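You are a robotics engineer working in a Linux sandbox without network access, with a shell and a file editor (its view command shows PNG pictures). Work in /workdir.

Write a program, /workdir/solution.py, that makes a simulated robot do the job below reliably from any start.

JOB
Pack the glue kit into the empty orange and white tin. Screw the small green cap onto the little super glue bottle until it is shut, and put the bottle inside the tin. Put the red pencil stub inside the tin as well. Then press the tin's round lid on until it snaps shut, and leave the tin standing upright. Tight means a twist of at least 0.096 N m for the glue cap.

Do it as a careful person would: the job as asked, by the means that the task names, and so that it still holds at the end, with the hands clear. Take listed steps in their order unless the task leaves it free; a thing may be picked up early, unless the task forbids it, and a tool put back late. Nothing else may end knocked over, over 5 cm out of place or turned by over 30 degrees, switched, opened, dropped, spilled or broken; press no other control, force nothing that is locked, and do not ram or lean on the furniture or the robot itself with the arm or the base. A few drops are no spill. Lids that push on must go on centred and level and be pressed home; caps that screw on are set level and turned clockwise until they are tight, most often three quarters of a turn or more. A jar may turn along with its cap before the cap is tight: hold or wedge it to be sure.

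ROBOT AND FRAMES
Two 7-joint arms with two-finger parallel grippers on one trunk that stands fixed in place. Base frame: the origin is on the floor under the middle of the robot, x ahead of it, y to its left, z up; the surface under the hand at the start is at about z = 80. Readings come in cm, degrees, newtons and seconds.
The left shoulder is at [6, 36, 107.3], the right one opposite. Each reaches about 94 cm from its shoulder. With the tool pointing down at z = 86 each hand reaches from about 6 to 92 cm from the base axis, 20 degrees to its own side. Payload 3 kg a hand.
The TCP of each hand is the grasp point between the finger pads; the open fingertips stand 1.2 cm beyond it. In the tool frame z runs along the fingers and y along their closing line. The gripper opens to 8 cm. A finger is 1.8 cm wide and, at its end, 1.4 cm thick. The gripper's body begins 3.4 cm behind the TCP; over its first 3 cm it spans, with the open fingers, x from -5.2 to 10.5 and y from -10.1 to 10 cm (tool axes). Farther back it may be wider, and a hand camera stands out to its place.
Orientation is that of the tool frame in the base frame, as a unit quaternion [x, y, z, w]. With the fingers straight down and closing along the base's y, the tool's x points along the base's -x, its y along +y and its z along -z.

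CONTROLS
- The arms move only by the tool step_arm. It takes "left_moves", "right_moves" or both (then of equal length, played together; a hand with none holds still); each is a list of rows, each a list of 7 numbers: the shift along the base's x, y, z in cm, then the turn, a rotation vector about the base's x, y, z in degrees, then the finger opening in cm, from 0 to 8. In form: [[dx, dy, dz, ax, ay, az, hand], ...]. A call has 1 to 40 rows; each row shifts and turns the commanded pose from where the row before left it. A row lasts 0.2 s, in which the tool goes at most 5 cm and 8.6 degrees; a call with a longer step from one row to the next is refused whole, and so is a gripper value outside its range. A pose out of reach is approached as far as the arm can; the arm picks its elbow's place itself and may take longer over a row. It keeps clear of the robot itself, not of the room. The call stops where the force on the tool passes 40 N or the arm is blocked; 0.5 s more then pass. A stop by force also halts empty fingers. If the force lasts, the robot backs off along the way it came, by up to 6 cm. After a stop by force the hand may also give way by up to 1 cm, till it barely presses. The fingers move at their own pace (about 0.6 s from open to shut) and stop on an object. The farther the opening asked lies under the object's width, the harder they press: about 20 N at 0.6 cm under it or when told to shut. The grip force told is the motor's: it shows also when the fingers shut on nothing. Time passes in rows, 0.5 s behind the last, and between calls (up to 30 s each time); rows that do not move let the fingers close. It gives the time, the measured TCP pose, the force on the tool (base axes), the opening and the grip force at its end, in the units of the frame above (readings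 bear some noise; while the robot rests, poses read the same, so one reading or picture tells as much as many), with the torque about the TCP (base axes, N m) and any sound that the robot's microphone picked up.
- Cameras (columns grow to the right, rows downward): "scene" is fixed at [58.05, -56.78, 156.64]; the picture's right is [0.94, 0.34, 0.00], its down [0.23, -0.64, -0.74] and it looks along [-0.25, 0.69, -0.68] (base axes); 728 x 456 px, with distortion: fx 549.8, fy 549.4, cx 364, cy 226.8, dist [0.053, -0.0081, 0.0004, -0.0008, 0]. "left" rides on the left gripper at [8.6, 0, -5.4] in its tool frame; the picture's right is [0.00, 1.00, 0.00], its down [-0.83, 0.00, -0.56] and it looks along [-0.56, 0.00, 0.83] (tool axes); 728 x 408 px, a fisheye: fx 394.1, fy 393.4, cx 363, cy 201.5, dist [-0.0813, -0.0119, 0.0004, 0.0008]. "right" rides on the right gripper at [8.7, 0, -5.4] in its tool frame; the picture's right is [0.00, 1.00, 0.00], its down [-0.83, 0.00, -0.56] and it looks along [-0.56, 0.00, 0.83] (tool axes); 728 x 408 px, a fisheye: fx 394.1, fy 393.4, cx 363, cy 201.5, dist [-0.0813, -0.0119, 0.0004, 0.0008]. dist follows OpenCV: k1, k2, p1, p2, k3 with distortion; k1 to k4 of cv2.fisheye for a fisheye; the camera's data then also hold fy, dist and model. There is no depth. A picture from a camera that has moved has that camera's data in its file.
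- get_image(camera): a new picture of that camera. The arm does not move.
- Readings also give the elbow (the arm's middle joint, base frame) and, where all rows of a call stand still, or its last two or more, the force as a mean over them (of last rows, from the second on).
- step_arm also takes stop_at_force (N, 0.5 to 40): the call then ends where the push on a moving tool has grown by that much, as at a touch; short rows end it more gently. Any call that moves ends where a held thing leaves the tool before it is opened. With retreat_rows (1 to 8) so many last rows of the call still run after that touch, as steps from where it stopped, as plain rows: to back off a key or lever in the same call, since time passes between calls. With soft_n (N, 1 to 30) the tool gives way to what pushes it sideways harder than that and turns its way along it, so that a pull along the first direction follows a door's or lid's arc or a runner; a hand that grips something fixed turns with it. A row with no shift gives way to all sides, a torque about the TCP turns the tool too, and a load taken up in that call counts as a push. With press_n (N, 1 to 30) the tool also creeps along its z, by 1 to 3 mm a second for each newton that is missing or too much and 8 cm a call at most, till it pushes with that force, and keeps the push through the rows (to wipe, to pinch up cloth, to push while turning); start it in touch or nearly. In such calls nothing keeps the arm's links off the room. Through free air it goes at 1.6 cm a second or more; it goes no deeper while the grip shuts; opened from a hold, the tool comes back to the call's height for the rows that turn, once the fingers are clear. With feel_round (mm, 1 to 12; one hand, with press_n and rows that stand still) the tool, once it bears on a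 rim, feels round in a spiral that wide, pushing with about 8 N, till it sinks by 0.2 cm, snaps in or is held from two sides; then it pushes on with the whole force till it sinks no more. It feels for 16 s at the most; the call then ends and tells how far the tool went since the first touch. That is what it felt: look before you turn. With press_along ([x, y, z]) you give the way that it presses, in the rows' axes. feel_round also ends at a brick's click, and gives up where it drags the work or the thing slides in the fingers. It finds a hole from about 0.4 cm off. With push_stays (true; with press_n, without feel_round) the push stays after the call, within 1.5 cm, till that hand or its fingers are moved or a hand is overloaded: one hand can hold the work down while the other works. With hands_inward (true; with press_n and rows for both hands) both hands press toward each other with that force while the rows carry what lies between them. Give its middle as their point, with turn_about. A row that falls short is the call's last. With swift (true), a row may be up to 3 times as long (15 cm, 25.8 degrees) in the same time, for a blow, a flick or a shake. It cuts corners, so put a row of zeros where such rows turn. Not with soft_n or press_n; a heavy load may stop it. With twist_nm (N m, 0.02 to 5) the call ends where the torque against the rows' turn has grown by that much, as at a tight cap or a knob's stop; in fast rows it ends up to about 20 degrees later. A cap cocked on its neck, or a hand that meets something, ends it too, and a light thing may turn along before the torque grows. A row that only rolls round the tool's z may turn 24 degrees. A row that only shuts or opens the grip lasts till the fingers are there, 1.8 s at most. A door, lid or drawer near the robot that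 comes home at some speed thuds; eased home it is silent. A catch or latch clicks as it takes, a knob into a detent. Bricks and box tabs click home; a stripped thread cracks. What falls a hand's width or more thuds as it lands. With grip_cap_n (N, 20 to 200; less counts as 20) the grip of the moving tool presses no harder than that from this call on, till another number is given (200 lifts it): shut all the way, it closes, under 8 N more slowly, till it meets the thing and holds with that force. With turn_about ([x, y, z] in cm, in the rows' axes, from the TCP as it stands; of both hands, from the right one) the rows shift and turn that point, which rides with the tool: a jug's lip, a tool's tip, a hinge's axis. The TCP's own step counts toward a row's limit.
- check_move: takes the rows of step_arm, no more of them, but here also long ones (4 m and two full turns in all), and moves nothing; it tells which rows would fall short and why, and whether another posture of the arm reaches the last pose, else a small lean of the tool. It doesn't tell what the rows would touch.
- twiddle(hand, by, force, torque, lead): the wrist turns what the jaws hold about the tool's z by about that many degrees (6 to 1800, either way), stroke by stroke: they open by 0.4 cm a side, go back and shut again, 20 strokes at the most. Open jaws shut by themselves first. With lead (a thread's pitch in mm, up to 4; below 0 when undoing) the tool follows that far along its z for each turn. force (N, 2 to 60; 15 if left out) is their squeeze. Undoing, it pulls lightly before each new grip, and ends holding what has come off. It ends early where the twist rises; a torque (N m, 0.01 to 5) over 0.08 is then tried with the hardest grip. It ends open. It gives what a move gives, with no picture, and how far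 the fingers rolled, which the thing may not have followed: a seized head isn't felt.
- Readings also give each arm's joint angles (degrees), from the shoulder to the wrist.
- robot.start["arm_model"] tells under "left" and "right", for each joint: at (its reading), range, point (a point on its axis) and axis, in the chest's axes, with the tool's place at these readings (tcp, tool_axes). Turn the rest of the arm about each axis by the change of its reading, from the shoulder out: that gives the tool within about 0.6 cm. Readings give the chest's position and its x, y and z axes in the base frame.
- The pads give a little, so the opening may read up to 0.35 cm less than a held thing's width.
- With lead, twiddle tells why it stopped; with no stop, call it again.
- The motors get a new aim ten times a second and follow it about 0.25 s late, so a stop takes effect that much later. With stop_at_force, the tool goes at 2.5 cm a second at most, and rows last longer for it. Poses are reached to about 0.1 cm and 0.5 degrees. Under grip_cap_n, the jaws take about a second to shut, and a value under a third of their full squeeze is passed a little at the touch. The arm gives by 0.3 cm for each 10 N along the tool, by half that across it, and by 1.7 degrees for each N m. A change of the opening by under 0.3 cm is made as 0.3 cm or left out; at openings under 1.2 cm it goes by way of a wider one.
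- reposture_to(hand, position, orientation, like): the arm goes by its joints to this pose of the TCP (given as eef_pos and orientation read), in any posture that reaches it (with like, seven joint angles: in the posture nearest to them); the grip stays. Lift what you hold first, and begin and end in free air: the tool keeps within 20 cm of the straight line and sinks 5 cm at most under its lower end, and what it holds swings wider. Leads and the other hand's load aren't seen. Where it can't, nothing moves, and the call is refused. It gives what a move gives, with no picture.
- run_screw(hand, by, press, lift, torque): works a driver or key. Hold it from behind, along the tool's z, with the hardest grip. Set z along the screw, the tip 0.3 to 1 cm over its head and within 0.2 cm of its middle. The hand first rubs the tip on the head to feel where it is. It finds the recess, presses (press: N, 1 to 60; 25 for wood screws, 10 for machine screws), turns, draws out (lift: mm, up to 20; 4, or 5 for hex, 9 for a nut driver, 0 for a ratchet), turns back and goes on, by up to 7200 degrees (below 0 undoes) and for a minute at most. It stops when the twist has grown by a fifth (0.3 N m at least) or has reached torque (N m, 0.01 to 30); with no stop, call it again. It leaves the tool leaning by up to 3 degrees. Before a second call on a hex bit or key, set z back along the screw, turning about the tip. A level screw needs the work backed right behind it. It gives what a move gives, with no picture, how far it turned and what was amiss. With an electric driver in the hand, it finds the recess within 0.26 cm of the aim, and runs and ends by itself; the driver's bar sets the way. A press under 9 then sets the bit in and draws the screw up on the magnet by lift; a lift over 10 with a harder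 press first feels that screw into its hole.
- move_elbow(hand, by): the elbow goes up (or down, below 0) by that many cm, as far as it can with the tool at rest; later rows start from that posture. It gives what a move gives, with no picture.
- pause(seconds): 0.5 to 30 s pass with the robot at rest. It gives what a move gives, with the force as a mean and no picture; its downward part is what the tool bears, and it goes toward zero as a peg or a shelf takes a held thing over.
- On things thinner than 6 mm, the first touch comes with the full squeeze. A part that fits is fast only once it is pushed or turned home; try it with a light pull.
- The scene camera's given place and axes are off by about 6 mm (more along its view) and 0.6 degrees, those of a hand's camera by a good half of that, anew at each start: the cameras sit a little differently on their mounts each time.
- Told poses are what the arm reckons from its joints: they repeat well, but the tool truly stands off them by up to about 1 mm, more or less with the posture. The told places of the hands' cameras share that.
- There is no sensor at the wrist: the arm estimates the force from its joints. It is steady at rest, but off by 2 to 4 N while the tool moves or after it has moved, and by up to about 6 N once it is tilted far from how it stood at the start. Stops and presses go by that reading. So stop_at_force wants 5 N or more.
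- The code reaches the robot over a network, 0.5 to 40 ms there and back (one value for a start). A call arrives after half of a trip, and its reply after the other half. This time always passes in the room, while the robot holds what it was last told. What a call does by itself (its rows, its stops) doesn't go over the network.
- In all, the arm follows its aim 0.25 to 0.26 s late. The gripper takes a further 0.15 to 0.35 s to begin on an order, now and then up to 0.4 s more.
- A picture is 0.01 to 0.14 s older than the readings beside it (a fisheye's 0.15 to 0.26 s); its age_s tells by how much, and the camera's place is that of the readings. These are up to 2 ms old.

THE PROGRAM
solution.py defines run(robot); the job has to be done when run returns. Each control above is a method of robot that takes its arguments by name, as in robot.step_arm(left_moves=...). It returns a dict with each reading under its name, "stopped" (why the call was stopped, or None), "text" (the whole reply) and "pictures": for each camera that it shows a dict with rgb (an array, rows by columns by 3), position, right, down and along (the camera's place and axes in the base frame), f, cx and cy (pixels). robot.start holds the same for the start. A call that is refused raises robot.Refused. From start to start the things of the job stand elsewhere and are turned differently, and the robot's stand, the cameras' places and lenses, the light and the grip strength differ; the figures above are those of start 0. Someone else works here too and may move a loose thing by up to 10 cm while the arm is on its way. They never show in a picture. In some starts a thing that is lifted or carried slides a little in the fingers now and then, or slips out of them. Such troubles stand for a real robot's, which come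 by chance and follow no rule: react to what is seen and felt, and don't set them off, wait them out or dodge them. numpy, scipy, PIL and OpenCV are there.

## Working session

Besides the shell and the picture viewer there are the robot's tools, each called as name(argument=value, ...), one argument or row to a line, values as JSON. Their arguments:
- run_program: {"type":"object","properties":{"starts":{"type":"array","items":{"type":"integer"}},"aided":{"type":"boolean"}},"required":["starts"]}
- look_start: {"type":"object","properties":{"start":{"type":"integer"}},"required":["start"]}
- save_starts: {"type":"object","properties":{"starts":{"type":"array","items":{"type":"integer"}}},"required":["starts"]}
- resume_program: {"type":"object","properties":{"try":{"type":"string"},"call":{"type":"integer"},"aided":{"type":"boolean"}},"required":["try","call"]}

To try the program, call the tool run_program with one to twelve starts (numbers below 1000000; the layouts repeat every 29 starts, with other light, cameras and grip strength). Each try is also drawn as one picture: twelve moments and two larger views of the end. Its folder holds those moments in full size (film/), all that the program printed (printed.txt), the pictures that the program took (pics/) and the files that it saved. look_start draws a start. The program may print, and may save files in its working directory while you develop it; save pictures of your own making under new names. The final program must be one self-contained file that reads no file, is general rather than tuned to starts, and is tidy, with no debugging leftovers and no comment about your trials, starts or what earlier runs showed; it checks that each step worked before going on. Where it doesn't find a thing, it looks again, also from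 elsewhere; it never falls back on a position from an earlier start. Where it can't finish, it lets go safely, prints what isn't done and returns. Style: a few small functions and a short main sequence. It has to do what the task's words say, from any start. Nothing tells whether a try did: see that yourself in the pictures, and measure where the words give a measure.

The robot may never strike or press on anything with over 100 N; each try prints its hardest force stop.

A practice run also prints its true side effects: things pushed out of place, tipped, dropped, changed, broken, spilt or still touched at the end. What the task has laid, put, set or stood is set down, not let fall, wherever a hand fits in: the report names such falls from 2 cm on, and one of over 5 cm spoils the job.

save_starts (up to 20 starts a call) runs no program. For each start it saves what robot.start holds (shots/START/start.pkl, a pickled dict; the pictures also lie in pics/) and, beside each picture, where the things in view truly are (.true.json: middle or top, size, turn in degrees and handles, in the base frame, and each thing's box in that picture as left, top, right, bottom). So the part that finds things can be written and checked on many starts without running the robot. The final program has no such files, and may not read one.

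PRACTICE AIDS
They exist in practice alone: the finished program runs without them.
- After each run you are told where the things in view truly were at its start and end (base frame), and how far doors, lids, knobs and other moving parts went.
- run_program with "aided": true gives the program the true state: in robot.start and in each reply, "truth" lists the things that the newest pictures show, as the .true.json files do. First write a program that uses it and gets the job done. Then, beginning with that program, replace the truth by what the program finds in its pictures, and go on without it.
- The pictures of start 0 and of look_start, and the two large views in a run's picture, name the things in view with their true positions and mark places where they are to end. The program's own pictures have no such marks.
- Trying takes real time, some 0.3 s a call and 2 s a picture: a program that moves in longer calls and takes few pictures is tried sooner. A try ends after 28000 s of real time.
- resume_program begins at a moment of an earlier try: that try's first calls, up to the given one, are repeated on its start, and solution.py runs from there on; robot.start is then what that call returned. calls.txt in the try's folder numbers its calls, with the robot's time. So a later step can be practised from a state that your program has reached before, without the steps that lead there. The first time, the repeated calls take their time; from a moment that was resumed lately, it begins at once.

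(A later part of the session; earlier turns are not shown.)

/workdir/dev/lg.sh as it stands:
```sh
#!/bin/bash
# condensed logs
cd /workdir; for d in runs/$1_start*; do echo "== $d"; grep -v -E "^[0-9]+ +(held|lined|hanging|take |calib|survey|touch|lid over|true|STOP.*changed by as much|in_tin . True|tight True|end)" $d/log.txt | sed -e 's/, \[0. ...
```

```bash
cd /workdir && dev/lg.sh 072 2>&1 | head -150
```

```text
== runs/072_start52
77 tin moved [44.8, 5.6, 80.0] [44.65, 5.53, 80.0] err [-0.05, 0.03, 0.0]
330 in_tin 1 False
330 TROUBLE the pencil is not seen in the tin
330    at pack_pencil [41.8, 1.77, 97.97] 7.98 [39.98, -47.96, 114.05] 8.00  49 call 254
342 REPOSTURE left [-131.1, 61.6, 132.6, 139.1, -40.4, 91.8, 19.9] [-5.7, -36.9, -11.3, 142.5, -7.0, 74.0, -12.7] None _run_module_as_main>_run_code>let_go>let_go>park
435 REPOSTURE right [-25.5, -36.1, 4.8, 142.5, 3.1, 73.5, -22.9] [-5.6, -36.8, -11.2, 142.4, -7.2, 74.0, -13.0] None _run_module_as_main>_run_code>shut_tin>lay_lid>park_b
477 released
489 lid offset [-0.12, 0.01, 0.0]
500 HEARD heard: snap _run_module_as_main>_run_code>shut_tin>press_lid>move>move_all>play call 358
502 shut [0.0, 0.0] 91.80 0
== runs/072_start56
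81 tin moved [65.2, 11.6, 80.0] [65.38, 11.49, 80.0] err [0.08, -0.11, 0.0]
293 tin moved [55.6, 21.2, 80.0] [55.67, 21.19, 80.0] err [-0.03, -0.01, 0.0]
426 released
441 lid offset [-0.07, 0.1, 0.0]
452 HEARD heard: snap _run_module_as_main>_run_code>shut_tin>press_lid>move>move_all>play call 316
453 shut [0.0, 0.0] 91.80 0
== runs/072_start74
83 tin moved [40.0, 20.0, 80.0] [40.14, 19.99, 80.0] err [0.14, -0.11, 0.0]
284 REPOSTURE left [-64.9, -46.0, 35.4, 141.4, 25.1, 79.7, -43.5] [-5.7, -36.9, -11.3, 142.5, -7.0, 73.9, -12.6] None _run_module_as_main>_run_code>pack_pencil>take_penci
416 released
428 lid offset [-0.09, 0.07, 0.0]
441 HEARD heard: snap _run_module_as_main>_run_code>shut_tin>press_lid>move>move_all>play call 306
442 shut [0.0, 0.0] 91.80 0
== runs/072_start75
246 REPOSTURE left [-26.2, -36.3, 5.6, 142.6, 3.5, 73.6, -22.9] [-5.7, -36.8, -11.2, 142.4, -6.9, 73.9, -13.1] None _run_module_as_main>_run_code>pack_pencil>take_pencil>
383 released
397 lid offset [-0.11, 0.16, 0.0]
415 lid offset [-0.07, 0.08, 0.0]
426 HEARD heard: snap _run_module_as_main>_run_code>shut_tin>press_lid>move>move_all>play call 291
428 shut [0.0, 0.0] 91.80 0
== runs/072_start76
82 tin moved [48.4, 8.0, 80.0] [48.44, 8.05, 80.0] err [0.04, -0.15, 0.0]
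281 REPOSTURE left [-133.9, 59.5, 133.4, 139.3, -38.7, 89.9, 17.6] [-5.7, -36.8, -11.2, 142.3, -7.1, 74.2, -12.7] None _run_module_as_main>_run_code>pack_pencil>take_penc
411 released
424 lid offset [-0.09, 0.11, 0.0]
434 HEARD heard: snap _run_module_as_main>_run_code>shut_tin>press_lid>move>move_all>play call 305
436 shut [0.0, 0.0] 91.80 0
== runs/072_start77
309 REPOSTURE left [-83.0, -57.4, 45.6, 139.5, 37.1, 88.8, -55.6] [-5.6, -36.8, -11.5, 142.4, -7.0, 74.0, -12.9] None _run_module_as_main>_run_code>shut_tin>lay_lid>park
376 released
389 lid offset [-0.12, 0.05, 0.0]
400 HEARD heard: snap _run_module_as_main>_run_code>shut_tin>press_lid>move>move_all>play call 282
401 shut [0.0, 0.0] 91.80 0
== runs/072_start78
85 tin moved [43.6, 5.6, 80.0] [43.71, 5.37, 80.0] err [-0.09, -0.23, 0.0]
92 REPOSTURE right [-29.6, -36.5, 8.4, 142.5, 5.2, 73.8, -24.2] [-5.7, -36.8, -11.2, 142.4, -7.0, 74.0, -12.5] None _run_module_as_main>_run_code>pack_glue>park
412 released
424 lid offset [0.04, -0.09, 0.0]
436 HEARD heard: snap _run_module_as_main>_run_code>shut_tin>press_lid>move>move_all>play call 306
438 shut [0.0, 0.0] 91.80 0
== runs/072_start79
251 REPOSTURE left [-36.8, -37.2, 14.0, 142.3, 9.2, 74.5, -28.4] [-6.0, -36.7, -11.0, 142.5, -7.0, 73.8, -13.1] None _run_module_as_main>_run_code>pack_pencil>take_pencil
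339 REPOSTURE right [-25.2, -36.0, 4.6, 142.5, 3.3, 73.7, -22.4] [-5.5, -36.6, -11.5, 142.2, -6.9, 74.1, -12.8] None _run_module_as_main>_run_code>shut_tin>lay_lid>park_b
380 released
393 lid offset [-0.12, 0.05, 0.0]
403 HEARD heard: snap _run_module_as_main>_run_code>shut_tin>press_lid>move>move_all>play call 288
405 shut [0.0, 0.0] 91.80 0
== runs/072_start80
86 tin moved [64.0, 2.0, 80.0] [64.29, 2.22, 80.0] err [0.29, 0.42, 0.0]
347 REPOSTURE left [-70.3, -48.9, 38.8, 140.9, 28.6, 81.9, -46.9] [-5.6, -36.9, -11.3, 142.5, -7.2, 73.9, -12.5] None _run_module_as_main>_run_code>shut_tin>lay_lid>park
417 released
430 lid offset [-0.07, 0.08, 0.0]
443 HEARD heard: snap _run_module_as_main>_run_code>shut_tin>press_lid>move>move_all>play call 302
445 shut [0.0, 0.0] 91.80 0
== runs/072_start81
81 tin moved [44.8, 5.6, 80.0] [44.73, 5.72, 80.0] err [-0.07, -0.08, 0.0]
337 REPOSTURE left [-58.4, -42.8, 30.9, 141.6, 20.9, 77.7, -39.6] [-5.7, -36.9, -11.3, 142.5, -7.0, 73.9, -12.9] None _run_module_as_main>_run_code>shut_tin>lay_lid>park
406 released
418 lid offset [0.23, 0.07, 0.0]
436 lid offset [-0.14, -0.01, 0.0]
447 HEARD heard: snap _run_module_as_main>_run_code>shut_tin>press_lid>move>move_all>play call 317
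449 shut [0.0, 0.0] 91.80 0
== runs/072_start82
252 REPOSTURE left [-36.6, -37.3, 14.0, 142.5, 8.9, 74.2, -28.0] [-5.7, -36.9, -11.2, 142.5, -7.1, 73.7, -12.8] None _run_module_as_main>_run_code>pack_pencil>take_pencil
387 released
400 lid offset [0.03, -0.09, 0.0]
411 HEARD heard: snap _run_module_as_main>_run_code>shut_tin>press_lid>move>move_all>play call 280
413 shut [0.0, 0.0] 91.80 0
== runs/072_start83
82 tin moved [41.2, 18.8, 80.0] [41.31, 18.62, 80.0] err [0.01, -0.18, 0.0]
89 REPOSTURE right [-31.4, -36.3, 9.7, 142.1, 6.6, 74.2, -25.4] [-5.6, -36.9, -11.5, 142.5, -7.0, 73.8, -12.9] None _run_module_as_main>_run_code>pack_glue>park
272 REPOSTURE left [-31.0, -36.7, 9.3, 142.5, 6.1, 73.8, -25.5] [-5.8, -36.9, -11.2, 142.5, -6.9, 73.8, -13.1] None _run_module_as_main>_run_code>pack_pencil>take_pencil>
399 released
411 lid offset [-0.06, -0.05, 0.0]
423 HEARD heard: snap _run_module_as_main>_run_code>shut_tin>press_lid>move>move_all>play call 298
424 shut [0.0, 0.0] 91.80 0
```

```bash
cd /workdir && cat dev/final.sh && dev/final.sh && wc -l solution.py && sed -n 1,330p solution.py
```

```text
#!/bin/bash
# builds the clean solution.py
cd /workdir; cat src/[a-f]_*.py | grep -v -E '^\s*note\(' > solution.py; python3 -c "import ast;ast.parse(open('solution.py').read())"; wc -l solution.py; grep -n "note" solution.py
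1252 solution.py
```

```bash
cd /workdir && sed -n 1,420p solution.py
```

```text
"""Packs the glue kit: caps the glue, stows it and the pencil in the tin, and shuts the tin.

Units are cm, degrees, newtons. A hand's pose is (place, yaw, tilt): at yaw 0 its camera looks
along +x, and a positive tilt swings the fingers that way.
"""
import contextlib

import cv2
import numpy as np
from scipy.optimize import least_squares
from scipy.spatial.transform import Rotation

TABLE = 80.0
FINGER = 1.2            # the fingertips stand this far beyond the TCP
TRAVEL = 97.0           # an empty hand at this height clears everything on the bench
TIN_TOP, TIN_R = TABLE + 11.7, 5.3
LID_REST = TIN_TOP + 0.22   # height of the lid's underside when it lies on the tin
CAP_H = 2.8
CAP_SHUT = 5.35         # height of the shut cap's lower edge over the bottle's foot
WIDTHS = {"cap": 1.57, "bottle": 2.43, "pencil": 0.65, "tin": 0.38}     # as the jaws read them
RADII = {"cap": 0.8, "fitted cap": 1.3, "bottle": 1.3, "pencil": 2.5, "tin": TIN_R, "lid": 5.3, "laid lid": TIN_R}
TIGHT = 0.096           # N m
HANDS = ("left", "right")
SIDE = {"left": 1, "right": -1}
OTHER = {"left": "right", "right": "left"}
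POSTURE = [0, -40, 0, 140, 0, 80, 0]    # joint angles of a parked arm with its elbow up
UP, UPRIGHT = np.array([0.0, 0.0, 1.0]), Rotation.identity()
FLIP = Rotation.from_euler("y", 180, degrees=True)      # from a tool's frame to that of a thing hanging in it
GREEN, RED, GREY, LIGHT = range(4)      # a picture's tones, each 0 on the bench's wood
OUTLINE = 120           # points along an outline
CELL, GRID_SIZE = 0.4, (170, 290)       # the spots of the bench that are searched
GRID = np.c_[np.indices(GRID_SIZE).reshape(2, -1).T * CELL + [22, -58], np.full(np.prod(GRID_SIZE), TABLE)]


class Trouble(Exception):
    """A step did not work out and has to be begun again."""


def at(xy, z):
    return np.array([xy[0], xy[1], z], float)


def heading(yaw):
    return np.array([np.cos(np.radians(yaw)), np.sin(np.radians(yaw)), 0.0])


def bearing(v):
    return float(np.degrees(np.arctan2(v[1], v[0])))


def near_turn(angle, to):
    """The angle, plus whole turns, that lies nearest to `to`."""
    return to + (angle - to + 180) % 360 - 180


def in_line(angle, to):
    """The angle, plus half turns, that lies nearest to `to`."""
    return to + (angle - to + 90) % 180 - 90


def dist(a, b):
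    return float(np.hypot(a[0] - b[0], a[1] - b[1]))


def attitude(yaw, tilt=0.0):
    return Rotation.from_euler("ZY", [yaw, 180 - tilt], degrees=True)


# ---------------------------------------------------------------- the arms

class Arms:
    """The robot's controls, in terms of poses to go to."""

    def __init__(self, robot):
        self.robot = robot
        self.state = robot.start
        self.opening = {hand: 8.0 for hand in HANDS}
        self.load = {hand: None for hand in HANDS}
        self.handled = set()
        self.shoulder = {hand: np.array(robot.start["arm_model"][hand]["point"][0][:2]) for hand in HANDS}
        self.sounds = ""

    def call(self, control, **args):
        try:
            reply = getattr(self.robot, control)(**args)
        except self.robot.Refused as why:
            raise Trouble(f"the robot refused {control}: {why}")
        self.state = {**self.state, **reply}
        self.sounds += " ".join(line for line in reply["text"].splitlines() if line.startswith("heard"))
        return reply

    def place(self, hand):
        return np.array(self.state[hand + "_eef_pos"])

    def rotation(self, hand):
        return Rotation.from_quat(self.state[hand + "_orientation"])

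    def width(self, hand):
        return self.state[hand + "_grip_width"]

    def outward(self, hand, xy):
        return bearing(np.subtract(xy[:2], self.shoulder[hand]))

    def angles(self, hand):
        """The hand's yaw, counted on through whole turns as its last joint does, and its tilt."""
        _, side, along = self.rotation(hand).as_matrix().T
        yaw = bearing(side) - 90
        tilt = np.degrees(np.arctan2(along @ heading(yaw), -along[2]))
        by_joint = self.outward(hand, self.place(hand)) + SIDE[hand] * self.state[hand + "_joint angles"][6]
        return near_turn(yaw, by_joint), float(tilt)

    def wrist_yaws(self, hand, xy, yaws):
        """Those of the yaws that the wrist can take at this place, the easiest first."""
        middle = self.outward(hand, xy) - SIDE[hand] * 45
        yaws = sorted((near_turn(yaw, middle) for yaw in yaws), key=lambda yaw: abs(yaw - middle))
        return [yaw for yaw in yaws if abs(yaw - middle) <= 145]

    def spare_reach(self, hand, xy):
        return min(dist(xy, self.shoulder[hand]) - 29, 78 - dist(xy, self.shoulder[hand]))

    def rows(self, hand, place, yaw, tilt, count):
        yaw0, tilt0 = self.angles(hand)
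        shift, last, rows = (place - self.place(hand)) / count, self.rotation(hand), []
        askew = (attitude(yaw0, tilt0).inv() * last).as_rotvec()
        for share in np.arange(1, count + 1) / count:
            now = attitude(yaw0 + share * (yaw - yaw0), tilt0 + share * (tilt - tilt0))
            now = now * Rotation.from_rotvec(askew * (1 - share))
            rows.append([*shift, *(now * last.inv()).as_rotvec(degrees=True), self.opening[hand]])
            last = now
        return rows

    def play(self, rows, **options):
        """Runs rows for one or both hands; tells whether a stop that was asked for ended them."""
        for first in range(0, len(next(iter(rows.values()))), 40):
            moves = {hand + "_moves": np.round(part[first:first + 40], 4).tolist() for hand, part in rows.items()}
            stopped = self.call("step_arm", **moves, **options)["stopped"]
            if stopped and "stop_at_force" not in options:
                raise Trouble(f"a move ended early: {stopped}")
            if stopped:
                return True
        return False

    def move_all(self, goals, speed=4.5, slack=1.5, **options):
        """Takes each hand in a straight line to its (place, yaw, tilt); None keeps a value."""
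        count, full = 1, {}
        for hand, goal in goals.items():
            now = (self.place(hand), *self.angles(hand))
            full[hand] = place, yaw, tilt = [old if new is None else new for old, new in zip(now, goal)]
            askew = np.degrees((attitude(*now[1:]).inv() * self.rotation(hand)).magnitude())
            way, turn = np.linalg.norm(place - now[0]), np.hypot(yaw - now[1], tilt - now[2]) + askew
            count = max(count, int(np.ceil(way / speed)), int(np.ceil(turn / 7.8)))
        stopped = self.play({hand: self.rows(hand, *goal, count) for hand, goal in full.items()}, **options)
        if not stopped and any(np.linalg.norm(self.place(hand) - goal[0]) > slack for hand, goal in full.items()):
            raise Trouble("a place is out of reach")
        return stopped

    def move(self, hand, place=None, yaw=None, tilt=None, speed=4.5, **options):
        return self.move_all({hand: (place, yaw, tilt)}, speed, **options)

    def shift(self, shifts, speed):
        """Moves hands on from where they were last sent, so that a squeeze between them stays."""
        count = int(np.ceil(max(np.linalg.norm(way) for way in shifts.values()) / speed + 1e-6))
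        self.play({hand: [[*way / count, 0, 0, 0, self.opening[hand]]] * count for hand, way in shifts.items()})

    def settle(self, hand, place, yaw):
        """Goes a short way with the hand upright, and corrects till it stands exactly over the place."""
        self.move(hand, place, yaw, 0.0, speed=0.8)
        for _ in range(10):
            if dist(self.place(hand), place) < 0.025:
                return
            self.shift({hand: 0.6 * (place - self.place(hand))}, 1.0)

    def rise(self, hand, z, speed=4.5):
        if self.place(hand)[2] < z - 0.3:
            self.move(hand, at(self.place(hand), z), speed=speed, slack=5)

    def travel(self, hand, place, yaw, tilt=0.0, over=TRAVEL):
        """Up, across at a safe height, and down."""
        self.rise(hand, over)
        self.move(hand, at(place, max(place[2], over)), yaw, tilt)
        if place[2] < over:
            self.move(hand, place, yaw, tilt)

    def sink(self, hand, place, yaw=None):
        """Goes down through what should be free air."""
        if self.move(hand, place, yaw, speed=0.5, stop_at_force=10):
            raise Trouble("something is in the hand's way")

    def touch(self, hand, lowest, speed=0.07):
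        """Sinks till the hand or its load meets something; tells whether it did."""
        return self.move(hand, at(self.place(hand), lowest), speed=speed, stop_at_force=5)

    def grip(self, hand, opening, **options):
        self.opening[hand], self.load[hand] = opening, None
        self.play({hand: [[0, 0, 0, 0, 0, 0, opening]]}, **options)

    def take(self, hand, name, force=200):
        self.grip(hand, 0, grip_cap_n=force)
        self.load[hand] = name
        self.handled.add(name)
        self.check_hold(hand)

    def holds(self, hand):
        return self.load[hand] is not None and abs(self.width(hand) - WIDTHS[self.load[hand]]) < 0.25

    def check_hold(self, hand):
        if not self.holds(hand):
            raise Trouble(f"the {self.load[hand]} is not in the fingers")

    def roll(self, hand, angle, rate=20.0, **options):
        """Turns the hand about its own axis, clockwise as seen from the wrist."""
        count = int(np.ceil(abs(angle) / rate))
        turn = self.rotation(hand).apply(UP) * angle / count
        self.play({hand: [[0, 0, 0, *turn, self.opening[hand]]] * count}, **options)

    def park(self, hand):
        """Takes the empty hand aside, and sets an elbow right that has wandered and might meet the other arm."""
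        spot = np.array([40.0, SIDE[hand] * 48, 114.0])
        if np.linalg.norm(self.place(hand) - spot) > 1:
            self.rise(hand, TRAVEL + 5)
            self.move(hand, spot, 0.0, 0.0)
        if abs(self.state[hand + "_joint angles"][0]) > 25:
            with contextlib.suppress(Trouble):
                self.call("reposture_to", hand=hand, position=spot.tolist(), orientation=[0, 1, 0, 0], like=POSTURE)

    def park_both(self):
        for hand in HANDS:
            self.park(hand)


# ---------------------------------------------------------------- pictures and outlines

def sample(image, pixels):
    """The image's values at these pixels; NaN outside it."""
    flat = np.nan_to_num(pixels, nan=-9).reshape(-1, 2).astype(np.float32)
    rows = np.pad(flat, ((0, -len(flat) % 500), (0, 0))).reshape(-1, 500, 2)
    values = cv2.remap(image, rows, None, cv2.INTER_LINEAR, borderValue=(np.nan,) * 4)
    return values.reshape((-1,) + image.shape[2:])[:len(flat)].reshape(pixels.shape[:-1] + image.shape[2:])


class View:
    """A hand camera's picture, without the fingers. `mount` is the shift and turn that put its told pose right."""

    def __init__(self, picture, mount, fingers):
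        self.picture, self.mount = picture, mount
        self.axes = np.array([picture["right"], picture["down"], picture["along"]])
        self.rgb = picture["rgb"].astype(np.float32)
        red, green, blue = np.log(cv2.GaussianBlur(self.rgb, (0, 0), 0.8) + 8).transpose(2, 0, 1)
        warmth, hue, light = red - blue, red + blue - 2 * green, (red + green + blue) / 3
        wood = warmth > 0.5 * np.percentile(warmth, 90)
        hue -= np.median(hue[wood])
        grey = np.clip(1 - warmth / np.median(warmth[wood]), -1, 1)
        self.tones = np.dstack([np.minimum(-1.5 * hue, grey + 0.3), 1.2 * hue, grey, light - np.median(light[wood])])
        rows, columns = np.indices(grey.shape)
        hidden = np.uint8(np.hypot(columns - picture["cx"], rows - picture["cy"]) > 0.95 * picture["f"])
        for finger in fingers:
            cv2.fillPoly(hidden, [np.int32(self.outline(finger)[1])], 1)
        self.rgb[hidden > 0] = self.tones[hidden > 0] = np.nan

    def mask(self, tone, low, high):
        """0 where the tone is at `low`, 1 where it is at `high`."""
        return np.clip((self.tones[..., tone] - low) / (high - low), 0, 1)

    def pose(self, mount=None):
        mount = self.mount if mount is None else mount
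        return (self.picture["position"] + mount[:3] @ self.axes,
                Rotation.from_rotvec(mount[3:], degrees=True).as_matrix() @ self.axes)

    def project(self, points, mount=None):
        position, axes = self.pose(mount)
        seen, lens = (points - position) @ axes.T, self.picture
        off_axis = np.hypot(seen[..., 0], seen[..., 1]) + 1e-9
        angle = np.minimum(np.arctan2(off_axis, seen[..., 2]), 1.5)
        bent = angle * np.polyval([*lens["dist"][::-1], 1], angle ** 2) / off_axis
        return seen[..., :2] * bent[..., None] * [lens["f"], lens["fy"]] + [lens["cx"], lens["cy"]]

    def read(self, points):
        """The four tones seen toward these points."""
        return np.moveaxis(sample(self.tones, self.project(points)), -1, 0)

    def outline(self, solid, count=OUTLINE):
        """Points along a convex solid's outline, their pixels, and the outward normals there."""
        position, axes = self.pose()
        rays = (solid - position) / np.linalg.norm(solid - position, axis=1)[:, None]
        ahead = rays.mean(0)
        across = np.cross(axes[1], ahead)
        flat = np.c_[rays @ across, rays @ np.cross(ahead, across)] / (rays @ ahead)[:, None]
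        loop = cv2.convexHull(flat.astype(np.float32) * 1000, returnPoints=False).ravel()
        loop = np.r_[loop, loop[0]]
        way = np.r_[0, np.cumsum(np.linalg.norm(np.diff(rays[loop], axis=0), axis=1))]
        steps = np.linspace(0, way[-1], count, endpoint=False)
        points = np.stack([np.interp(steps, way, solid[loop, k]) for k in range(3)], 1)
        pixels = self.project(points)
        normals = (np.roll(pixels, -1, 0) - np.roll(pixels, 1, 0))[:, ::-1] * [1, -1]
        return points, pixels, normals / (np.linalg.norm(normals, axis=1)[:, None] + 1e-9)

    def contrast(self, solid, mask, shifts):
        """For each shift of the solid, how much more of the mask lies just inside its outline than outside."""
        points, _, normals = self.outline(solid, 48)
        pixels = self.project(points + shifts[:, None])
        return np.nan_to_num(sample(mask, pixels - 2.5 * normals) - sample(mask, pixels + 2.5 * normals)).mean(1)

    def edges(self, solid, reach):
        """Outline points, their normals, and the pixels of the sharpest edge within reach of each."""
        points, pixels, normals = self.outline(solid)
        offsets = np.arange(-reach - 1.5, reach + 1.6, 0.5)
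        lines = pixels[:, None] + offsets[:, None] * normals[:, None]
        along = normals[:, None, ::-1] * [-1, 1]
        colours = sum(sample(self.rgb, lines + k * along) for k in (-1, 0, 1)) / 3
        steps = np.linalg.norm(colours[:, 4:] - colours[:, :-4], axis=2)
        steps = np.where(np.isnan(steps).any(1)[:, None], 0, steps)
        best = np.argmax(steps[:, 1:-1], 1) + 1
        before, peak, after = (steps[np.arange(len(best)), best + k] for k in (-1, 0, 1))
        found = (peak > 14) & (peak >= before) & (peak >= after)
        shift = offsets[best + 2] + 0.25 * (after - before) / (2 * peak - before - after + 1e-6)
        return points[found], normals[found], (pixels + shift[:, None] * normals)[found]

    def misses(self, edges, points, mount=None):
        """How far the points lie off the edges found for them, in pixels."""
        _, normals, pixels = edges
        return ((self.project(points, mount) - pixels) * normals).sum(1)


def search(views, shape, place, spans, frame=UPRIGHT):
    """The place, within these spans along the frame's axes, where the shape stands out most, and its contrast."""
    masks = [(view, frame.apply(solid), view.mask(*tone)) for view in views for solid, tone in shape]
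    for share, count in ((1, 31), (0.1, 9)):
        steps = np.meshgrid(*[np.linspace(-span, span, count if span else 1) * share for span in spans])
        shifts = frame.apply(np.stack(steps, -1).reshape(-1, 3))
        scores = np.mean([view.contrast(solid + place, mask, shifts) for view, solid, mask in masks], 0)
        place = place + shifts[np.argmax(scores)]
    return place, scores.max()


def fit(views, shape, place, freedom=(1, 1, 0, 0, 0), frame=UPRIGHT):
    """Fits a shape's outlines to the edges in the views, from a close guess; gives its place and frame.

    `freedom` is how far it may be expected to lie off along the frame's axes, and to lean about the first two.
    """
    def moved(change):
        change = change * freedom
        return place + frame.apply(change[:3]), frame * Rotation.from_rotvec([*change[3:], 0], degrees=True)

    def residuals(change):
        origin, turn = moved(change)
        misses = [view.misses(edges, turn.apply(own) + origin) for view, edges, own in seen]
        return np.concatenate([*misses, 3 * change])

    change = np.zeros(5)
    for reach in (3.5, 2.0):
        origin, turn = moved(change)
        seen = [(view, view.edges(turn.apply(solid) + origin, reach)) for view in views for solid, _ in shape]
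        seen = [(view, edges, turn.inv().apply(edges[0] - origin)) for view, edges in seen if len(edges[0])]
        change = least_squares(residuals, change, loss="cauchy", f_scale=0.6).x
    return moved(change)


def fit_mount(views, shape, places):
    """The camera mount with which the views agree on one place of a thing, that place, and the worst miss."""
    def misses(x):
        return [view.misses(edges, edges[0] - place + [*x[6:], TABLE], x[:6]) for view, edges, place in seen]

    def residuals(x):
        return np.concatenate([*misses(x), np.tile(x[:6] * [0.55, 0.55, 0.55, 0.8, 0.8, 0.8], 40)])

    seen = [(view, view.edges(shape[0][0] + place, 3.0), place) for view, place in zip(views, places)]
    x = np.r_[views[0].mount, np.mean(places, 0)[:2]]
    for loss in ("soft_l1", "cauchy"):
        x = least_squares(residuals, x, loss=loss, f_scale=0.6).x
    return x[:6], at(x[6:], TABLE), max(np.median(abs(miss)) if len(miss) else np.inf for miss in misses(x))


# ---------------------------------------------------------------- what the things look like

def turned(*profile):
    """The corners of a solid of revolution, from its (radius, height) pairs."""
    return np.vstack([arc(radius, height, 72) for radius, height in profile])


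def arc(radius, height, count, half=180, middle=0):
    angles = np.radians(middle + half * ((np.arange(count) + 0.5) * 2 / count - 1))
    return np.c_[radius * np.cos(angles), radius * np.sin(angles), np.full(count, height)]


# A shape is a list of solids, each with the tone that sets it off from what lies round it.
CAP = [(turned((0.81, 0), (0.81, 2.71), (0.77, 2.75)), (GREEN, 0, 0.75))]
BOTTLE = [(turned((1.27, 1.22), (1.27, 3.75)), (LIGHT, 0, -0.8)),
          (turned((1.27, 3.75), (1.27, 4.49), (1.15, 4.75), (0.6, 5.3), (0.55, 5.8)), (LIGHT, -0.8, 0)),
          (turned((1.27, 4.49), (1.15, 4.75), (0.6, 5.3), (0.55, 5.8)), (GREY, 0, 0.5))]
TIN_WALL = [(turned((5.27, 0.1), (5.27, 11.6)), (GREY, 0, 0.6))]
TIN = [(turned((4.62, 11.31)), (LIGHT, 0, -1.0)), (turned((5.25, 11.35), (5.25, 11.62)), (GREY, 0, 0.6)), *TIN_WALL]
LID = [(turned((1.62, 0.05)), (GREY, 0.7, 0)), (turned((4.94, 0.15)), (GREY, 0, 0.6))]
CAPPED = [(CAP[0][0] + CAP_SHUT * UP, CAP[0][1]), BOTTLE[0]]
SHAPES = {"cap": (CAP, 0.4), "fitted cap": (CAP, 0.3), "bottle": (BOTTLE, 0.2),      # with the least contrast
          "tin": (TIN, 0.12), "lid": (LID, 0.2), "laid lid": (LID, 0.25)}


def finger_solids(width):
    """The two fingers, in the tool's frame."""
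    profile = ((0, FINGER), (1.5, FINGER), (0, -1.5), (1, -3.4), (6.5, -3.4))
    return [np.array([[x, side * (width / 2 + y), z] for x in (-1, 1) for y, z in profile]) for side in (1, -1)]


def most(values, share):
    """The level that this share of the values reaches; NaN where too few of them are seen."""
    count = np.sum(~np.isnan(values), 0)
    level = np.take_along_axis(np.sort(values, 0), ((1 - share) * count).astype(int)[None], 0)[0]
    return np.where(count >= 0.6 * len(values), level, np.nan)


def probes(view, spots):
    """Gives a reader of the tones at points round each spot, whose x runs toward the camera."""
    toward = (view.pose()[0] - spots) * [1, 1, 0]
    toward /= np.linalg.norm(toward, axis=1)[:, None] + 1e-9
    axes = np.stack([toward, np.cross(UP, toward), np.broadcast_to(UP, spots.shape)])
    return lambda *arcs: view.read(spots + np.tensordot(np.vstack(arcs), axes, 1))


# A sign rates, from about 0 to 1, how much each spot looks like the foot of a thing.
def tin_sign(read):
```

```bash
cd /workdir && sed -n 420,830p solution.py
```

```text
def tin_sign(read):
    inside, outside, foot = read(arc(4.0, 11.6, 16)), read(arc(5.9, 11.6, 16)), read(arc(6.4, 0, 6, 80))
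    mouth = np.minimum(1.5 * most(outside[LIGHT] - inside[LIGHT], 0.7), 2 * most(inside[GREY], 0.35))
    return np.minimum(mouth, np.nan_to_num(2 + 3 * most(-abs(foot[GREY]), 0.45), nan=2))


def lid_sign(read):
    dot, metal, outside = read(arc(1.1, 0, 6)), read(arc(2.3, 0, 8), arc(4.3, 0, 12)), read(arc(5.9, 0, 12))
    rings = 2 * (most(metal[GREY], 0.85) + np.minimum(most(-dot[GREY], 0.8), most(-outside[GREY], 0.5)))
    unevenness = most(metal[LIGHT], 0.15) - most(metal[LIGHT], 0.85)
    return np.minimum(rings, 2 - 3 * unevenness)


def cap_sign(read):
    return read(arc(0.4, 1.0, 3), arc(0.4, 1.8, 3))[GREEN].mean(0)


def pencil_sign(read):
    return np.minimum(read(arc(0.15, 0.4, 3))[RED].mean(0), 2 + 4 * most(-abs(read(arc(3.3, 0, 8))[GREY]), 0.45))


def bottle_sign(read):
    top, label = read(arc(0.8, 5.0, 6)), read(arc(1.27, 1.9, 4, 50), arc(1.27, 3.0, 4, 50))
    beside = read(arc(2.0, 4.5, 8, 130, 180), arc(2.1, 2.0, 2))
    bright = most(top[LIGHT], 0.75)
    return np.min([0.5 + bright + most(-label[LIGHT], 0.6), 2 + 3 * bright,
                   3 * (most(top[GREY], 0.75) + most(-abs(beside[GREY]), 0.8))], 0)


SIGNS = {"tin": (tin_sign, TABLE), "lid": (lid_sign, TABLE), "laid lid": (lid_sign, LID_REST),
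         "cap": (cap_sign, TABLE), "fitted cap": (cap_sign, TABLE + CAP_SHUT),
         "bottle": (bottle_sign, TABLE), "pencil": (pencil_sign, TABLE)}


def rate(view, name):
    """The sign of a thing over all the bench."""
    sign, z = SIGNS[name]
    return np.nan_to_num(sign(probes(view, GRID + [0, 0, z - TABLE]))).reshape(GRID_SIZE).astype(np.float32)


def round_about(place, radius):
    return np.hypot(*(GRID - place).T[:2]).reshape(GRID_SIZE) < radius


def best_spot(ratings, doubtful):
    """The spot that the views favour, and how well they agree on it: 0 unless two of them are sure."""
    widened = np.sort([cv2.dilate(rating, np.ones((5, 5))) for rating in ratings], 0).clip(0, 1)
    support = widened.sum(0) * (widened[-2] > 0.6)
    for place in doubtful:
        support[round_about(place, 4)] /= 2
    peak = cv2.GaussianBlur(np.clip(ratings, 0, 1).sum(0), (0, 0), 1.0) * (support >= 0.9 * support.max())
    return GRID[np.argmax(peak)], peak.max() * (support.max() > 0)


def bare_wood(view):
    """Where this view sees nothing on the bench."""
    light = cv2.GaussianBlur(view.tones[..., LIGHT], (0, 0), 1.0)
    slope = np.hypot(*np.gradient(light))
    plain = np.float32((slope < 0.025) & (abs(view.tones[..., GREY]) < 0.35))
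    return sample(cv2.erode(plain, np.ones((5, 5))), view.project(GRID)).reshape(GRID_SIZE) > 0.5


def pencil_pose(view, guess):
    """The middle of the pencil's red part and the bearing of its axis, or None."""
    steps = np.arange(-4.5, 4.5, 0.08)
    spots = at(guess, TABLE + 0.4) + np.stack(np.meshgrid(steps, steps, [0]), -1).reshape(len(steps), -1, 3)
    count, blobs, stats, _ = cv2.connectedComponentsWithStats(np.uint8(view.read(spots)[RED] > 0.4))
    if count < 2:
        return None
    red = spots[blobs == 1 + np.argmax(stats[1:, cv2.CC_STAT_AREA])]
    spread, axes = np.linalg.eigh(np.cov(red[:, :2].T) + 1e-9) if len(red) > 100 else ([0, 0], None)
    return (at(red.mean(0), TABLE), bearing(axes[:, 1])) if 0.8 < np.sqrt(spread[1]) < 1.7 else None


def lying(yaw):
    """The frame of a thing that lies with its top toward this bearing."""
    return Rotation.from_euler("ZY", [yaw, 90], degrees=True)


def lying_pose(views, guess):
    """How well a cap that lies with its middle near the guess fits the views; its middle; the bearing of its axis."""
    shape = [(solid - CAP_H / 2 * UP, tone) for solid, tone in CAP]

    def pose(yaw):
        places, contrasts = zip(*(search([view], shape, guess, (0, 2, 2), lying(yaw)) for view in views))
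        return np.mean(contrasts), np.mean(places, 0), yaw

    return max(map(pose, range(0, 180, 10)), key=lambda pose: pose[0])


def label_behind(view, middle, top):
    """Whether the bottle's black label lies behind the lying cap, as seen along this bearing, and not ahead."""
    label = np.array([along * heading(top) + aside * heading(top + 90)
                      for along in np.linspace(2.8, 5.2, 9) for aside in np.linspace(-0.7, 0.7, 7)])
    behind, ahead = (np.sum(view.read(middle + 1.1 * UP + side * label)[LIGHT] < -0.8) for side in (-1, 1))
    return behind > ahead


def hollow(view, middle, frame):
    """Whether the cap's end at this place is the open one, which is darker in its middle than at its rim."""
    rim, inside = (np.nanmedian(view.read(middle + frame.apply(arc(radius, 0, 16)))[LIGHT]) for radius in (0.7, 0.3))
    return rim - inside > 0.4


# ---------------------------------------------------------------- finding the things

STATIONS = ((53, 19, 121), (44, 33, 119), (40, 15, 113), (65, 16, 116), (58, 40, 114))
RIVALS = (("cap", "fitted cap"), ("lid", "laid lid"))


class Places(dict):
    """The middle of each thing's foot."""

    def __missing__(self, name):
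        raise Trouble(f"the {name} is not seen on the bench")


class Bench(Arms):
    """The arms with their cameras, and what they have found out."""

    def __init__(self, robot):
        super().__init__(robot)
        self.mounts = {hand: np.zeros(6) for hand in HANDS}
        self.where = Places()
        self.homes = {}         # where things stood before they were moved out of the way
        self.pencil_yaw = 0.0
        self.missed = {name: [] for name in SIGNS}      # places where a close look did not find the thing
        self.bare = None        # the spots of GRID on which nothing lies
        self.troubles = 0       # in the step at hand; each one makes the next survey more thorough
        self.capped = self.tight = self.pencil_stowed = False

    def look(self, hand):
        self.call("pause", seconds=0.5)     # a picture is older than its pose, so the hand has to be at rest
        picture = self.call("get_image", camera=hand)["pictures"][hand]
        fingers = [self.rotation(hand).apply(solid) + self.place(hand) for solid in finger_solids(self.width(hand))]
        return View(picture, self.mounts[hand], fingers)

    def survey(self, names, *enough):
        """Looks over the bench for these things, from more and more places till one of the sets `enough` is found."""
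        views, ratings = [], {name: [] for name in names}
        for hand in HANDS:
            self.rise(hand, TRAVEL + 5)
            self.opening[hand] = 8.0
        for x, y, z in STATIONS:
            self.move_all({hand: (np.array([x, SIDE[hand] * y, z], float), 0.0, -22.0) for hand in HANDS})
            views += [self.look(hand) for hand in HANDS]
            for name in names:
                ratings[name] += [rate(view, name) for view in views[-2:]]
            self.take_stock(views, ratings)
            if len(views) > 2 * (2 + self.troubles) and any(wanted <= self.where.keys() for wanted in enough):
                return

    def take_stock(self, views, ratings):
        found = {name: best_spot(ratings[name], self.missed[name]) for name in ratings}
        for pair in RIVALS:
            if all(name in found for name in pair):
                del found[min(pair, key=lambda name: found[name][1])]
        self.where = Places({name: at(spot, SIGNS[name][1]) for name, (spot, support) in found.items() if support > 0})
        self.bare = np.any([bare_wood(view) for view in views], 0)
        if "pencil" in self.where:
            nearest = sorted(views, key=lambda view: dist(view.pose()[0], self.where["pencil"]))
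            poses = filter(None, (pencil_pose(view, self.where["pencil"]) for view in nearest))
            self.where["pencil"], self.pencil_yaw = next(poses, (self.where["pencil"], self.pencil_yaw))

    def room(self, but=None):
        """Gives a measure of how far places are from the bench's edge and from all things on it but one."""
        taken = np.uint8(~self.bare)
        if but:
            taken[round_about(self.where[but], 7.5)] = 0
        taken = cv2.morphologyEx(taken, cv2.MORPH_CLOSE, np.ones((3, 3)))
        taken = cv2.morphologyEx(taken, cv2.MORPH_OPEN, np.ones((5, 5)))
        front_edge = np.flatnonzero(self.bare[:GRID_SIZE[0] // 3].mean(1) < 0.4).max(initial=0)
        taken[:front_edge + 1] = 1
        for name in self.where.keys() - {but}:
            taken[round_about(self.where[name], RADII[name])] = 1
        gaps = cv2.distanceTransform(1 - np.pad(taken, 1, constant_values=1), cv2.DIST_L2, 5)[1:-1, 1:-1] * CELL
        return lambda places: np.nan_to_num(sample(gaps, ((places - GRID[0]) / CELL)[..., 1::-1]))

    def sight(self, views, name, span):
        """Where these views show a thing, within the span of where it was."""
        if name == "pencil":
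            pose = pencil_pose(views[0], self.where[name])
            if pose:
                self.pencil_yaw = pose[1]
                return pose[0]
        else:
            shape, least = SHAPES[name]
            place, contrast = search(views, shape, self.where[name], (span, span, 0))
            if contrast > least:
                return fit(views, shape, place)[0]
        self.missed[name].append(self.where[name])
        raise Trouble(f"the {name} is not where it was")

    def aim(self, hand, name, z, yaw, aside=0.0, span=2.5, within=0.25):
        """Brings the hand over a thing and follows it till a look finds it where it was expected."""
        for _ in range(4):
            expected = self.where[name]
            goal = at(expected + aside, z)
            if dist(self.place(hand), goal) > 3 or abs(self.angles(hand)[0] - yaw) > 20:
                self.travel(hand, at(goal, max(z, TRAVEL - 3)), yaw, over=max(z, TRAVEL))
            if self.place(hand)[2] > z + 0.5:
                self.move(hand, at(goal, self.place(hand)[2]), yaw, 0.0)
                self.sink(hand, goal, yaw)
            self.move(hand, goal, yaw, 0.0, speed=1.0)
            view = self.look(hand)
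            self.where[name] = self.sight([view], name, span)
            if dist(self.where[name], expected) < within:
                return view
        raise Trouble(f"the {name} does not stay in place")

    def look_round(self, hand, name):
        views = []
        for turn, aside in ((45, 5), (-45, -5), (-135, 0)):
            yaw = self.outward(hand, self.where[name]) + SIDE[hand] * turn
            self.travel(hand, at(self.where[name] + aside * heading(yaw + 90), TRAVEL - 2), yaw, over=TRAVEL - 2)
            views.append(self.look(hand))
        return views

    def calibrate(self, hand, name, views):
        """Puts the camera's mount right by views of one thing from several sides."""
        for _ in range(2):
            places = [self.sight([view], name, 3.0) for view in views]
            mount, place, miss = fit_mount(views, SHAPES[name][0], places)
            if miss > 1.0 or np.abs(mount).max() > 2.5:
                raise Trouble(f"the views of the {name} do not agree")
            self.mounts[hand][:], self.where[name] = mount, place

    def in_tin(self, tone):
        """Looks straight down into the tin; tells whether something of this tone lies in it."""
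        def ease(hand):
            return min(self.spare_reach(hand, self.where["tin"]), 8) - 0.02 * dist(self.place(hand), self.where["tin"])

        hand = max(HANDS, key=ease)
        yaw = self.outward(hand, self.where["tin"]) - SIDE[hand] * 90
        self.park(OTHER[hand])
        self.rise(hand, TRAVEL)
        self.opening[hand] = 8.0
        self.move(hand, at(self.where["tin"] + 4.75 * heading(yaw), TRAVEL + 1), yaw, -30.0)
        view = self.look(hand)
        self.where["tin"] = self.sight([view], "tin", 2.5)
        mouth = np.zeros(view.rgb.shape[:2], np.uint8)
        cv2.fillPoly(mouth, [np.int32(view.outline(arc(4.3, 11.3, 36) + self.where["tin"])[1])], 1)
        return np.sum(view.tones[mouth > 0, tone] > 0.4) > 40


# ---------------------------------------------------------------- room to work in

# The boxes of a hand: from and to along its heading, half the width, and the height over the TCP.
HAND_BOXES = ((-2.2, 2.2, 10.3, 3.3), (-3.2, 3.2, 10.3, 5.0), (0, 5.4, 1.8, 4.4), (-11.1, 0, 2.5, 4.9),
              (-1, 1, 4.5, -FINGER))
LID_REACH = 11.6        # from the lid's middle to each open hand beside it


def clearance(place, yaw, thing, radius, top):
    """How far an upright hand at this pose stays from a standing cylinder."""
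    ahead, aside = (thing - place) @ heading(yaw), abs((thing - place) @ heading(yaw + 90))
    return min(np.hypot(max(back - ahead, ahead - front, 0), max(aside - half, 0))
               for back, front, half, height in HAND_BOXES if place[2] + height < top + 0.4) - radius


def pencil_grasps(bench, tin):
    """The ways to take the pencil: the gap to a tin standing there (4 if it is more), the spare reach, hand and yaw."""
    pencil = bench.where["pencil"]
    reach = {hand: bench.spare_reach(hand, pencil) for hand in HANDS}
    return [(min(4, clearance(pencil, yaw, tin, TIN_R, TIN_TOP)),
             min(reach[hand], bench.spare_reach(hand, tin)), hand, yaw)
            for hand in HANDS if reach[hand] >= min(0, max(reach.values()))
            for yaw in bench.wrist_yaws(hand, pencil, (bench.pencil_yaw, bench.pencil_yaw + 180))]


def tin_margin(bench, tin, name):
    """By how much a tin standing there would leave the hands room for this thing."""
    place = bench.where[name]
    if name == "pencil":
        return max(pencil_grasps(bench, tin))[0] - 1.0
    if name == "lid":
        return min(clearance(place + heading(yaw) * LID_REACH, 0, tin, TIN_R, TIN_TOP) for yaw in (90, -90)) - 1.0
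    return dist(tin, place) - (12.5 if name == "cap" and "cap" not in bench.handled else 16.5)


def tin_suits(bench, tin, names, margin):
    reach = min(bench.spare_reach(hand, tin + heading(90) * SIDE[hand] * aside) for hand in HANDS for aside in (0, 8))
    return reach > margin and all(tin_margin(bench, tin, name) > margin for name in names if name in bench.where)


def clear_spot(bench, name, near, suits):
    """Of the spots that suit and to which the thing can be carried just over the bench, the nearest; or None."""
    start, room = bench.where[name], bench.room(but=name)
    spots = GRID.reshape(*GRID_SIZE, 3)[::3, ::3].reshape(-1, 3)
    ways = start + np.linspace(0, 1, 40)[:, None, None] * (spots - start)
    spots = spots[(room(spots) > 7) & (room(ways).min(0) > min(RADII[name] + 1, room(start[None])[0] - 0.3))]
    return next(filter(suits, sorted(spots, key=lambda spot: dist(spot, near))), None)


def make_room(bench, needed, later=()):
    """Moves the tin, not far if it can be helped, when it is out of reach or in the way of what is needed."""
    def suits(spot, margin):
        return dist(spot, home) < leash - margin and tin_suits(bench, spot, names, margin)

    home = bench.homes.get("tin", bench.where["tin"])
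    for names, leash, spare in (((*needed, *later), 20, 2), (needed, 20, 2), (needed, 20, 0.6), (needed, 60, 0.6)):
        if suits(bench.where["tin"], 0):
            return
        goal = clear_spot(bench, "tin", home, lambda spot: suits(spot, spare))
        if goal is not None:
            return move_tin(bench, goal)
    raise Trouble("there is no free place for the tin")


def carry_low(bench, hand, name, goal):
    """Takes the thing that is between the fingers and carries it just over the bench."""
    bench.take(hand, name)
    bench.homes.setdefault(name, bench.where[name])
    start = bench.place(hand)
    end = start + goal - bench.where[name]
    bench.move(hand, start + 0.7 * UP, speed=0.5)
    bench.move(hand, end + 0.7 * UP, speed=1.2)
    bench.check_hold(hand)
    bench.move(hand, end, speed=0.3, stop_at_force=8)
    bench.grip(hand, 4.5)
    bench.rise(hand, end[2] + 6)
    bench.where[name] = goal
    bench.where[name] = bench.sight([bench.look(hand)], name, 2.5)


def move_tin(bench, goal):
    def ease(choice):
        return min(bench.spare_reach(choice[0], place + 5 * heading(choice[1])) for place in (bench.where["tin"], goal))

    hand, side = max(((hand, side) for hand in HANDS for side in range(0, 360, 30)), key=ease)
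    rim = 5.0 * heading(side)
    yaw = bench.wrist_yaws(hand, bench.where["tin"] + rim, (side - 90, side + 90))[0]
    bench.park(OTHER[hand])
    bench.opening[hand] = 4.0
    bench.aim(hand, "tin", TIN_TOP + 6, yaw, rim, within=1.0)
    bench.aim(hand, "tin", TIN_TOP + 2, yaw, rim, within=0.4)
    bench.sink(hand, at(bench.where["tin"] + rim, TIN_TOP - 0.3))
    carry_low(bench, hand, "tin", goal)


def move_bottle(bench):
    """Takes the open bottle away from a cap that has fallen beside it."""
    def suits(spot):
        return min(dist(spot, cap), dist(spot, tin)) > 18 and bench.spare_reach("left", spot) > 4

    cap, tin, bottle = (bench.where[name] for name in ("cap", "tin", "bottle"))
    goal = clear_spot(bench, "bottle", bottle, suits)
    if goal is None:
        raise Trouble("there is no free place for the bottle")
    yaw = bench.wrist_yaws("left", bottle, (bearing(tin - bottle), bearing(bottle - tin)))[0]
    bench.opening["left"] = 4.5
    bench.aim("left", "bottle", NOZZLE_TOP + 2, yaw)
    bench.sink("left", at(bench.where["bottle"], NOZZLE_TOP - 3.1))
    carry_low(bench, "left", "bottle", goal)


def free_yaw(bench, place, yaws):
    """The yaw at which the left hand keeps best clear of the tin and the open bottle, which is moved if need be."""
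    def gap(yaw, things):
        return min(3, *(clearance(place, yaw, *thing) for thing in things))

    things = [(bench.where["tin"], TIN_R, TIN_TOP)]
    if not bench.capped:
        things += [(bench.where["bottle"], 1.3, TABLE + 5), (bench.where["bottle"], 0.5, NOZZLE_TOP)]
    yaw = max(bench.wrist_yaws("left", place, yaws), key=lambda yaw: gap(yaw, things))
    if not bench.capped and gap(yaw, things[1:]) < 1.0 and "cap" in bench.handled:
        move_bottle(bench)
        return free_yaw(bench, place, yaws)
    return yaw


def open_spot(bench, hand):
    """A spot near the hand with room all round it, if it can be far from the tin and where the left hand reaches."""
    def lack(spot):
        return (min(dist(spot, bench.where["tin"]) - 26, 0) + min(bench.spare_reach("left", spot) - 6, 0)
                - 0.05 * dist(spot, bench.place(hand)))

    spots = np.array([spot for spot in GRID[::7] if bench.spare_reach(hand, spot) > 6])
    return spots[np.argmax(np.minimum(bench.room()(spots), 13) + [lack(spot) for spot in spots])]


def set_down(bench, hand, spot, yaw, tilt=0.0):
    over = TIN_TOP + 10.5 if dist(bench.place(hand), spot) > 5 else TABLE + 10
    bench.travel(hand, at(spot, TABLE + 10), yaw, tilt, over)
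    bench.move(hand, at(spot, TABLE + 0.5), speed=0.3, stop_at_force=5)
    bench.shift({hand: 0.1 * UP}, 1.0)
    bench.grip(hand, 4.0)
    bench.rise(hand, TABLE + 11)


# ---------------------------------------------------------------- a cap or bottle that has fallen over

def lying_middle(bench, xy):
    return at(xy, TABLE + RADII["bottle" if bench.capped else "cap"])


def look_at_lying(bench, guess, yaw):
    """The middle of the lying cap and the bearing of its top, by a close look along it."""
    bench.opening["left"] = 4.0
    bench.travel("left", at(guess, TRAVEL - 3), yaw, over=TRAVEL - 3)
    bench.sink("left", at(guess, TABLE + 5))
    view = bench.look("left")
    contrast, middle, top = lying_pose([view], lying_middle(bench, guess))
    if contrast < 0.3:
        raise Trouble("the fallen cap is not where it was")
    top = in_line(top, yaw)
    near_end = fit([view], CAP, middle - heading(top) * CAP_H / 2, (0, 1, 1, 5, 0), lying(top))[0]
    middle = near_end + heading(top) * CAP_H / 2
    points_away = label_behind(view, middle, top) if bench.capped else hollow(view, near_end, lying(top))
    return middle, top if points_away else top + 180
```

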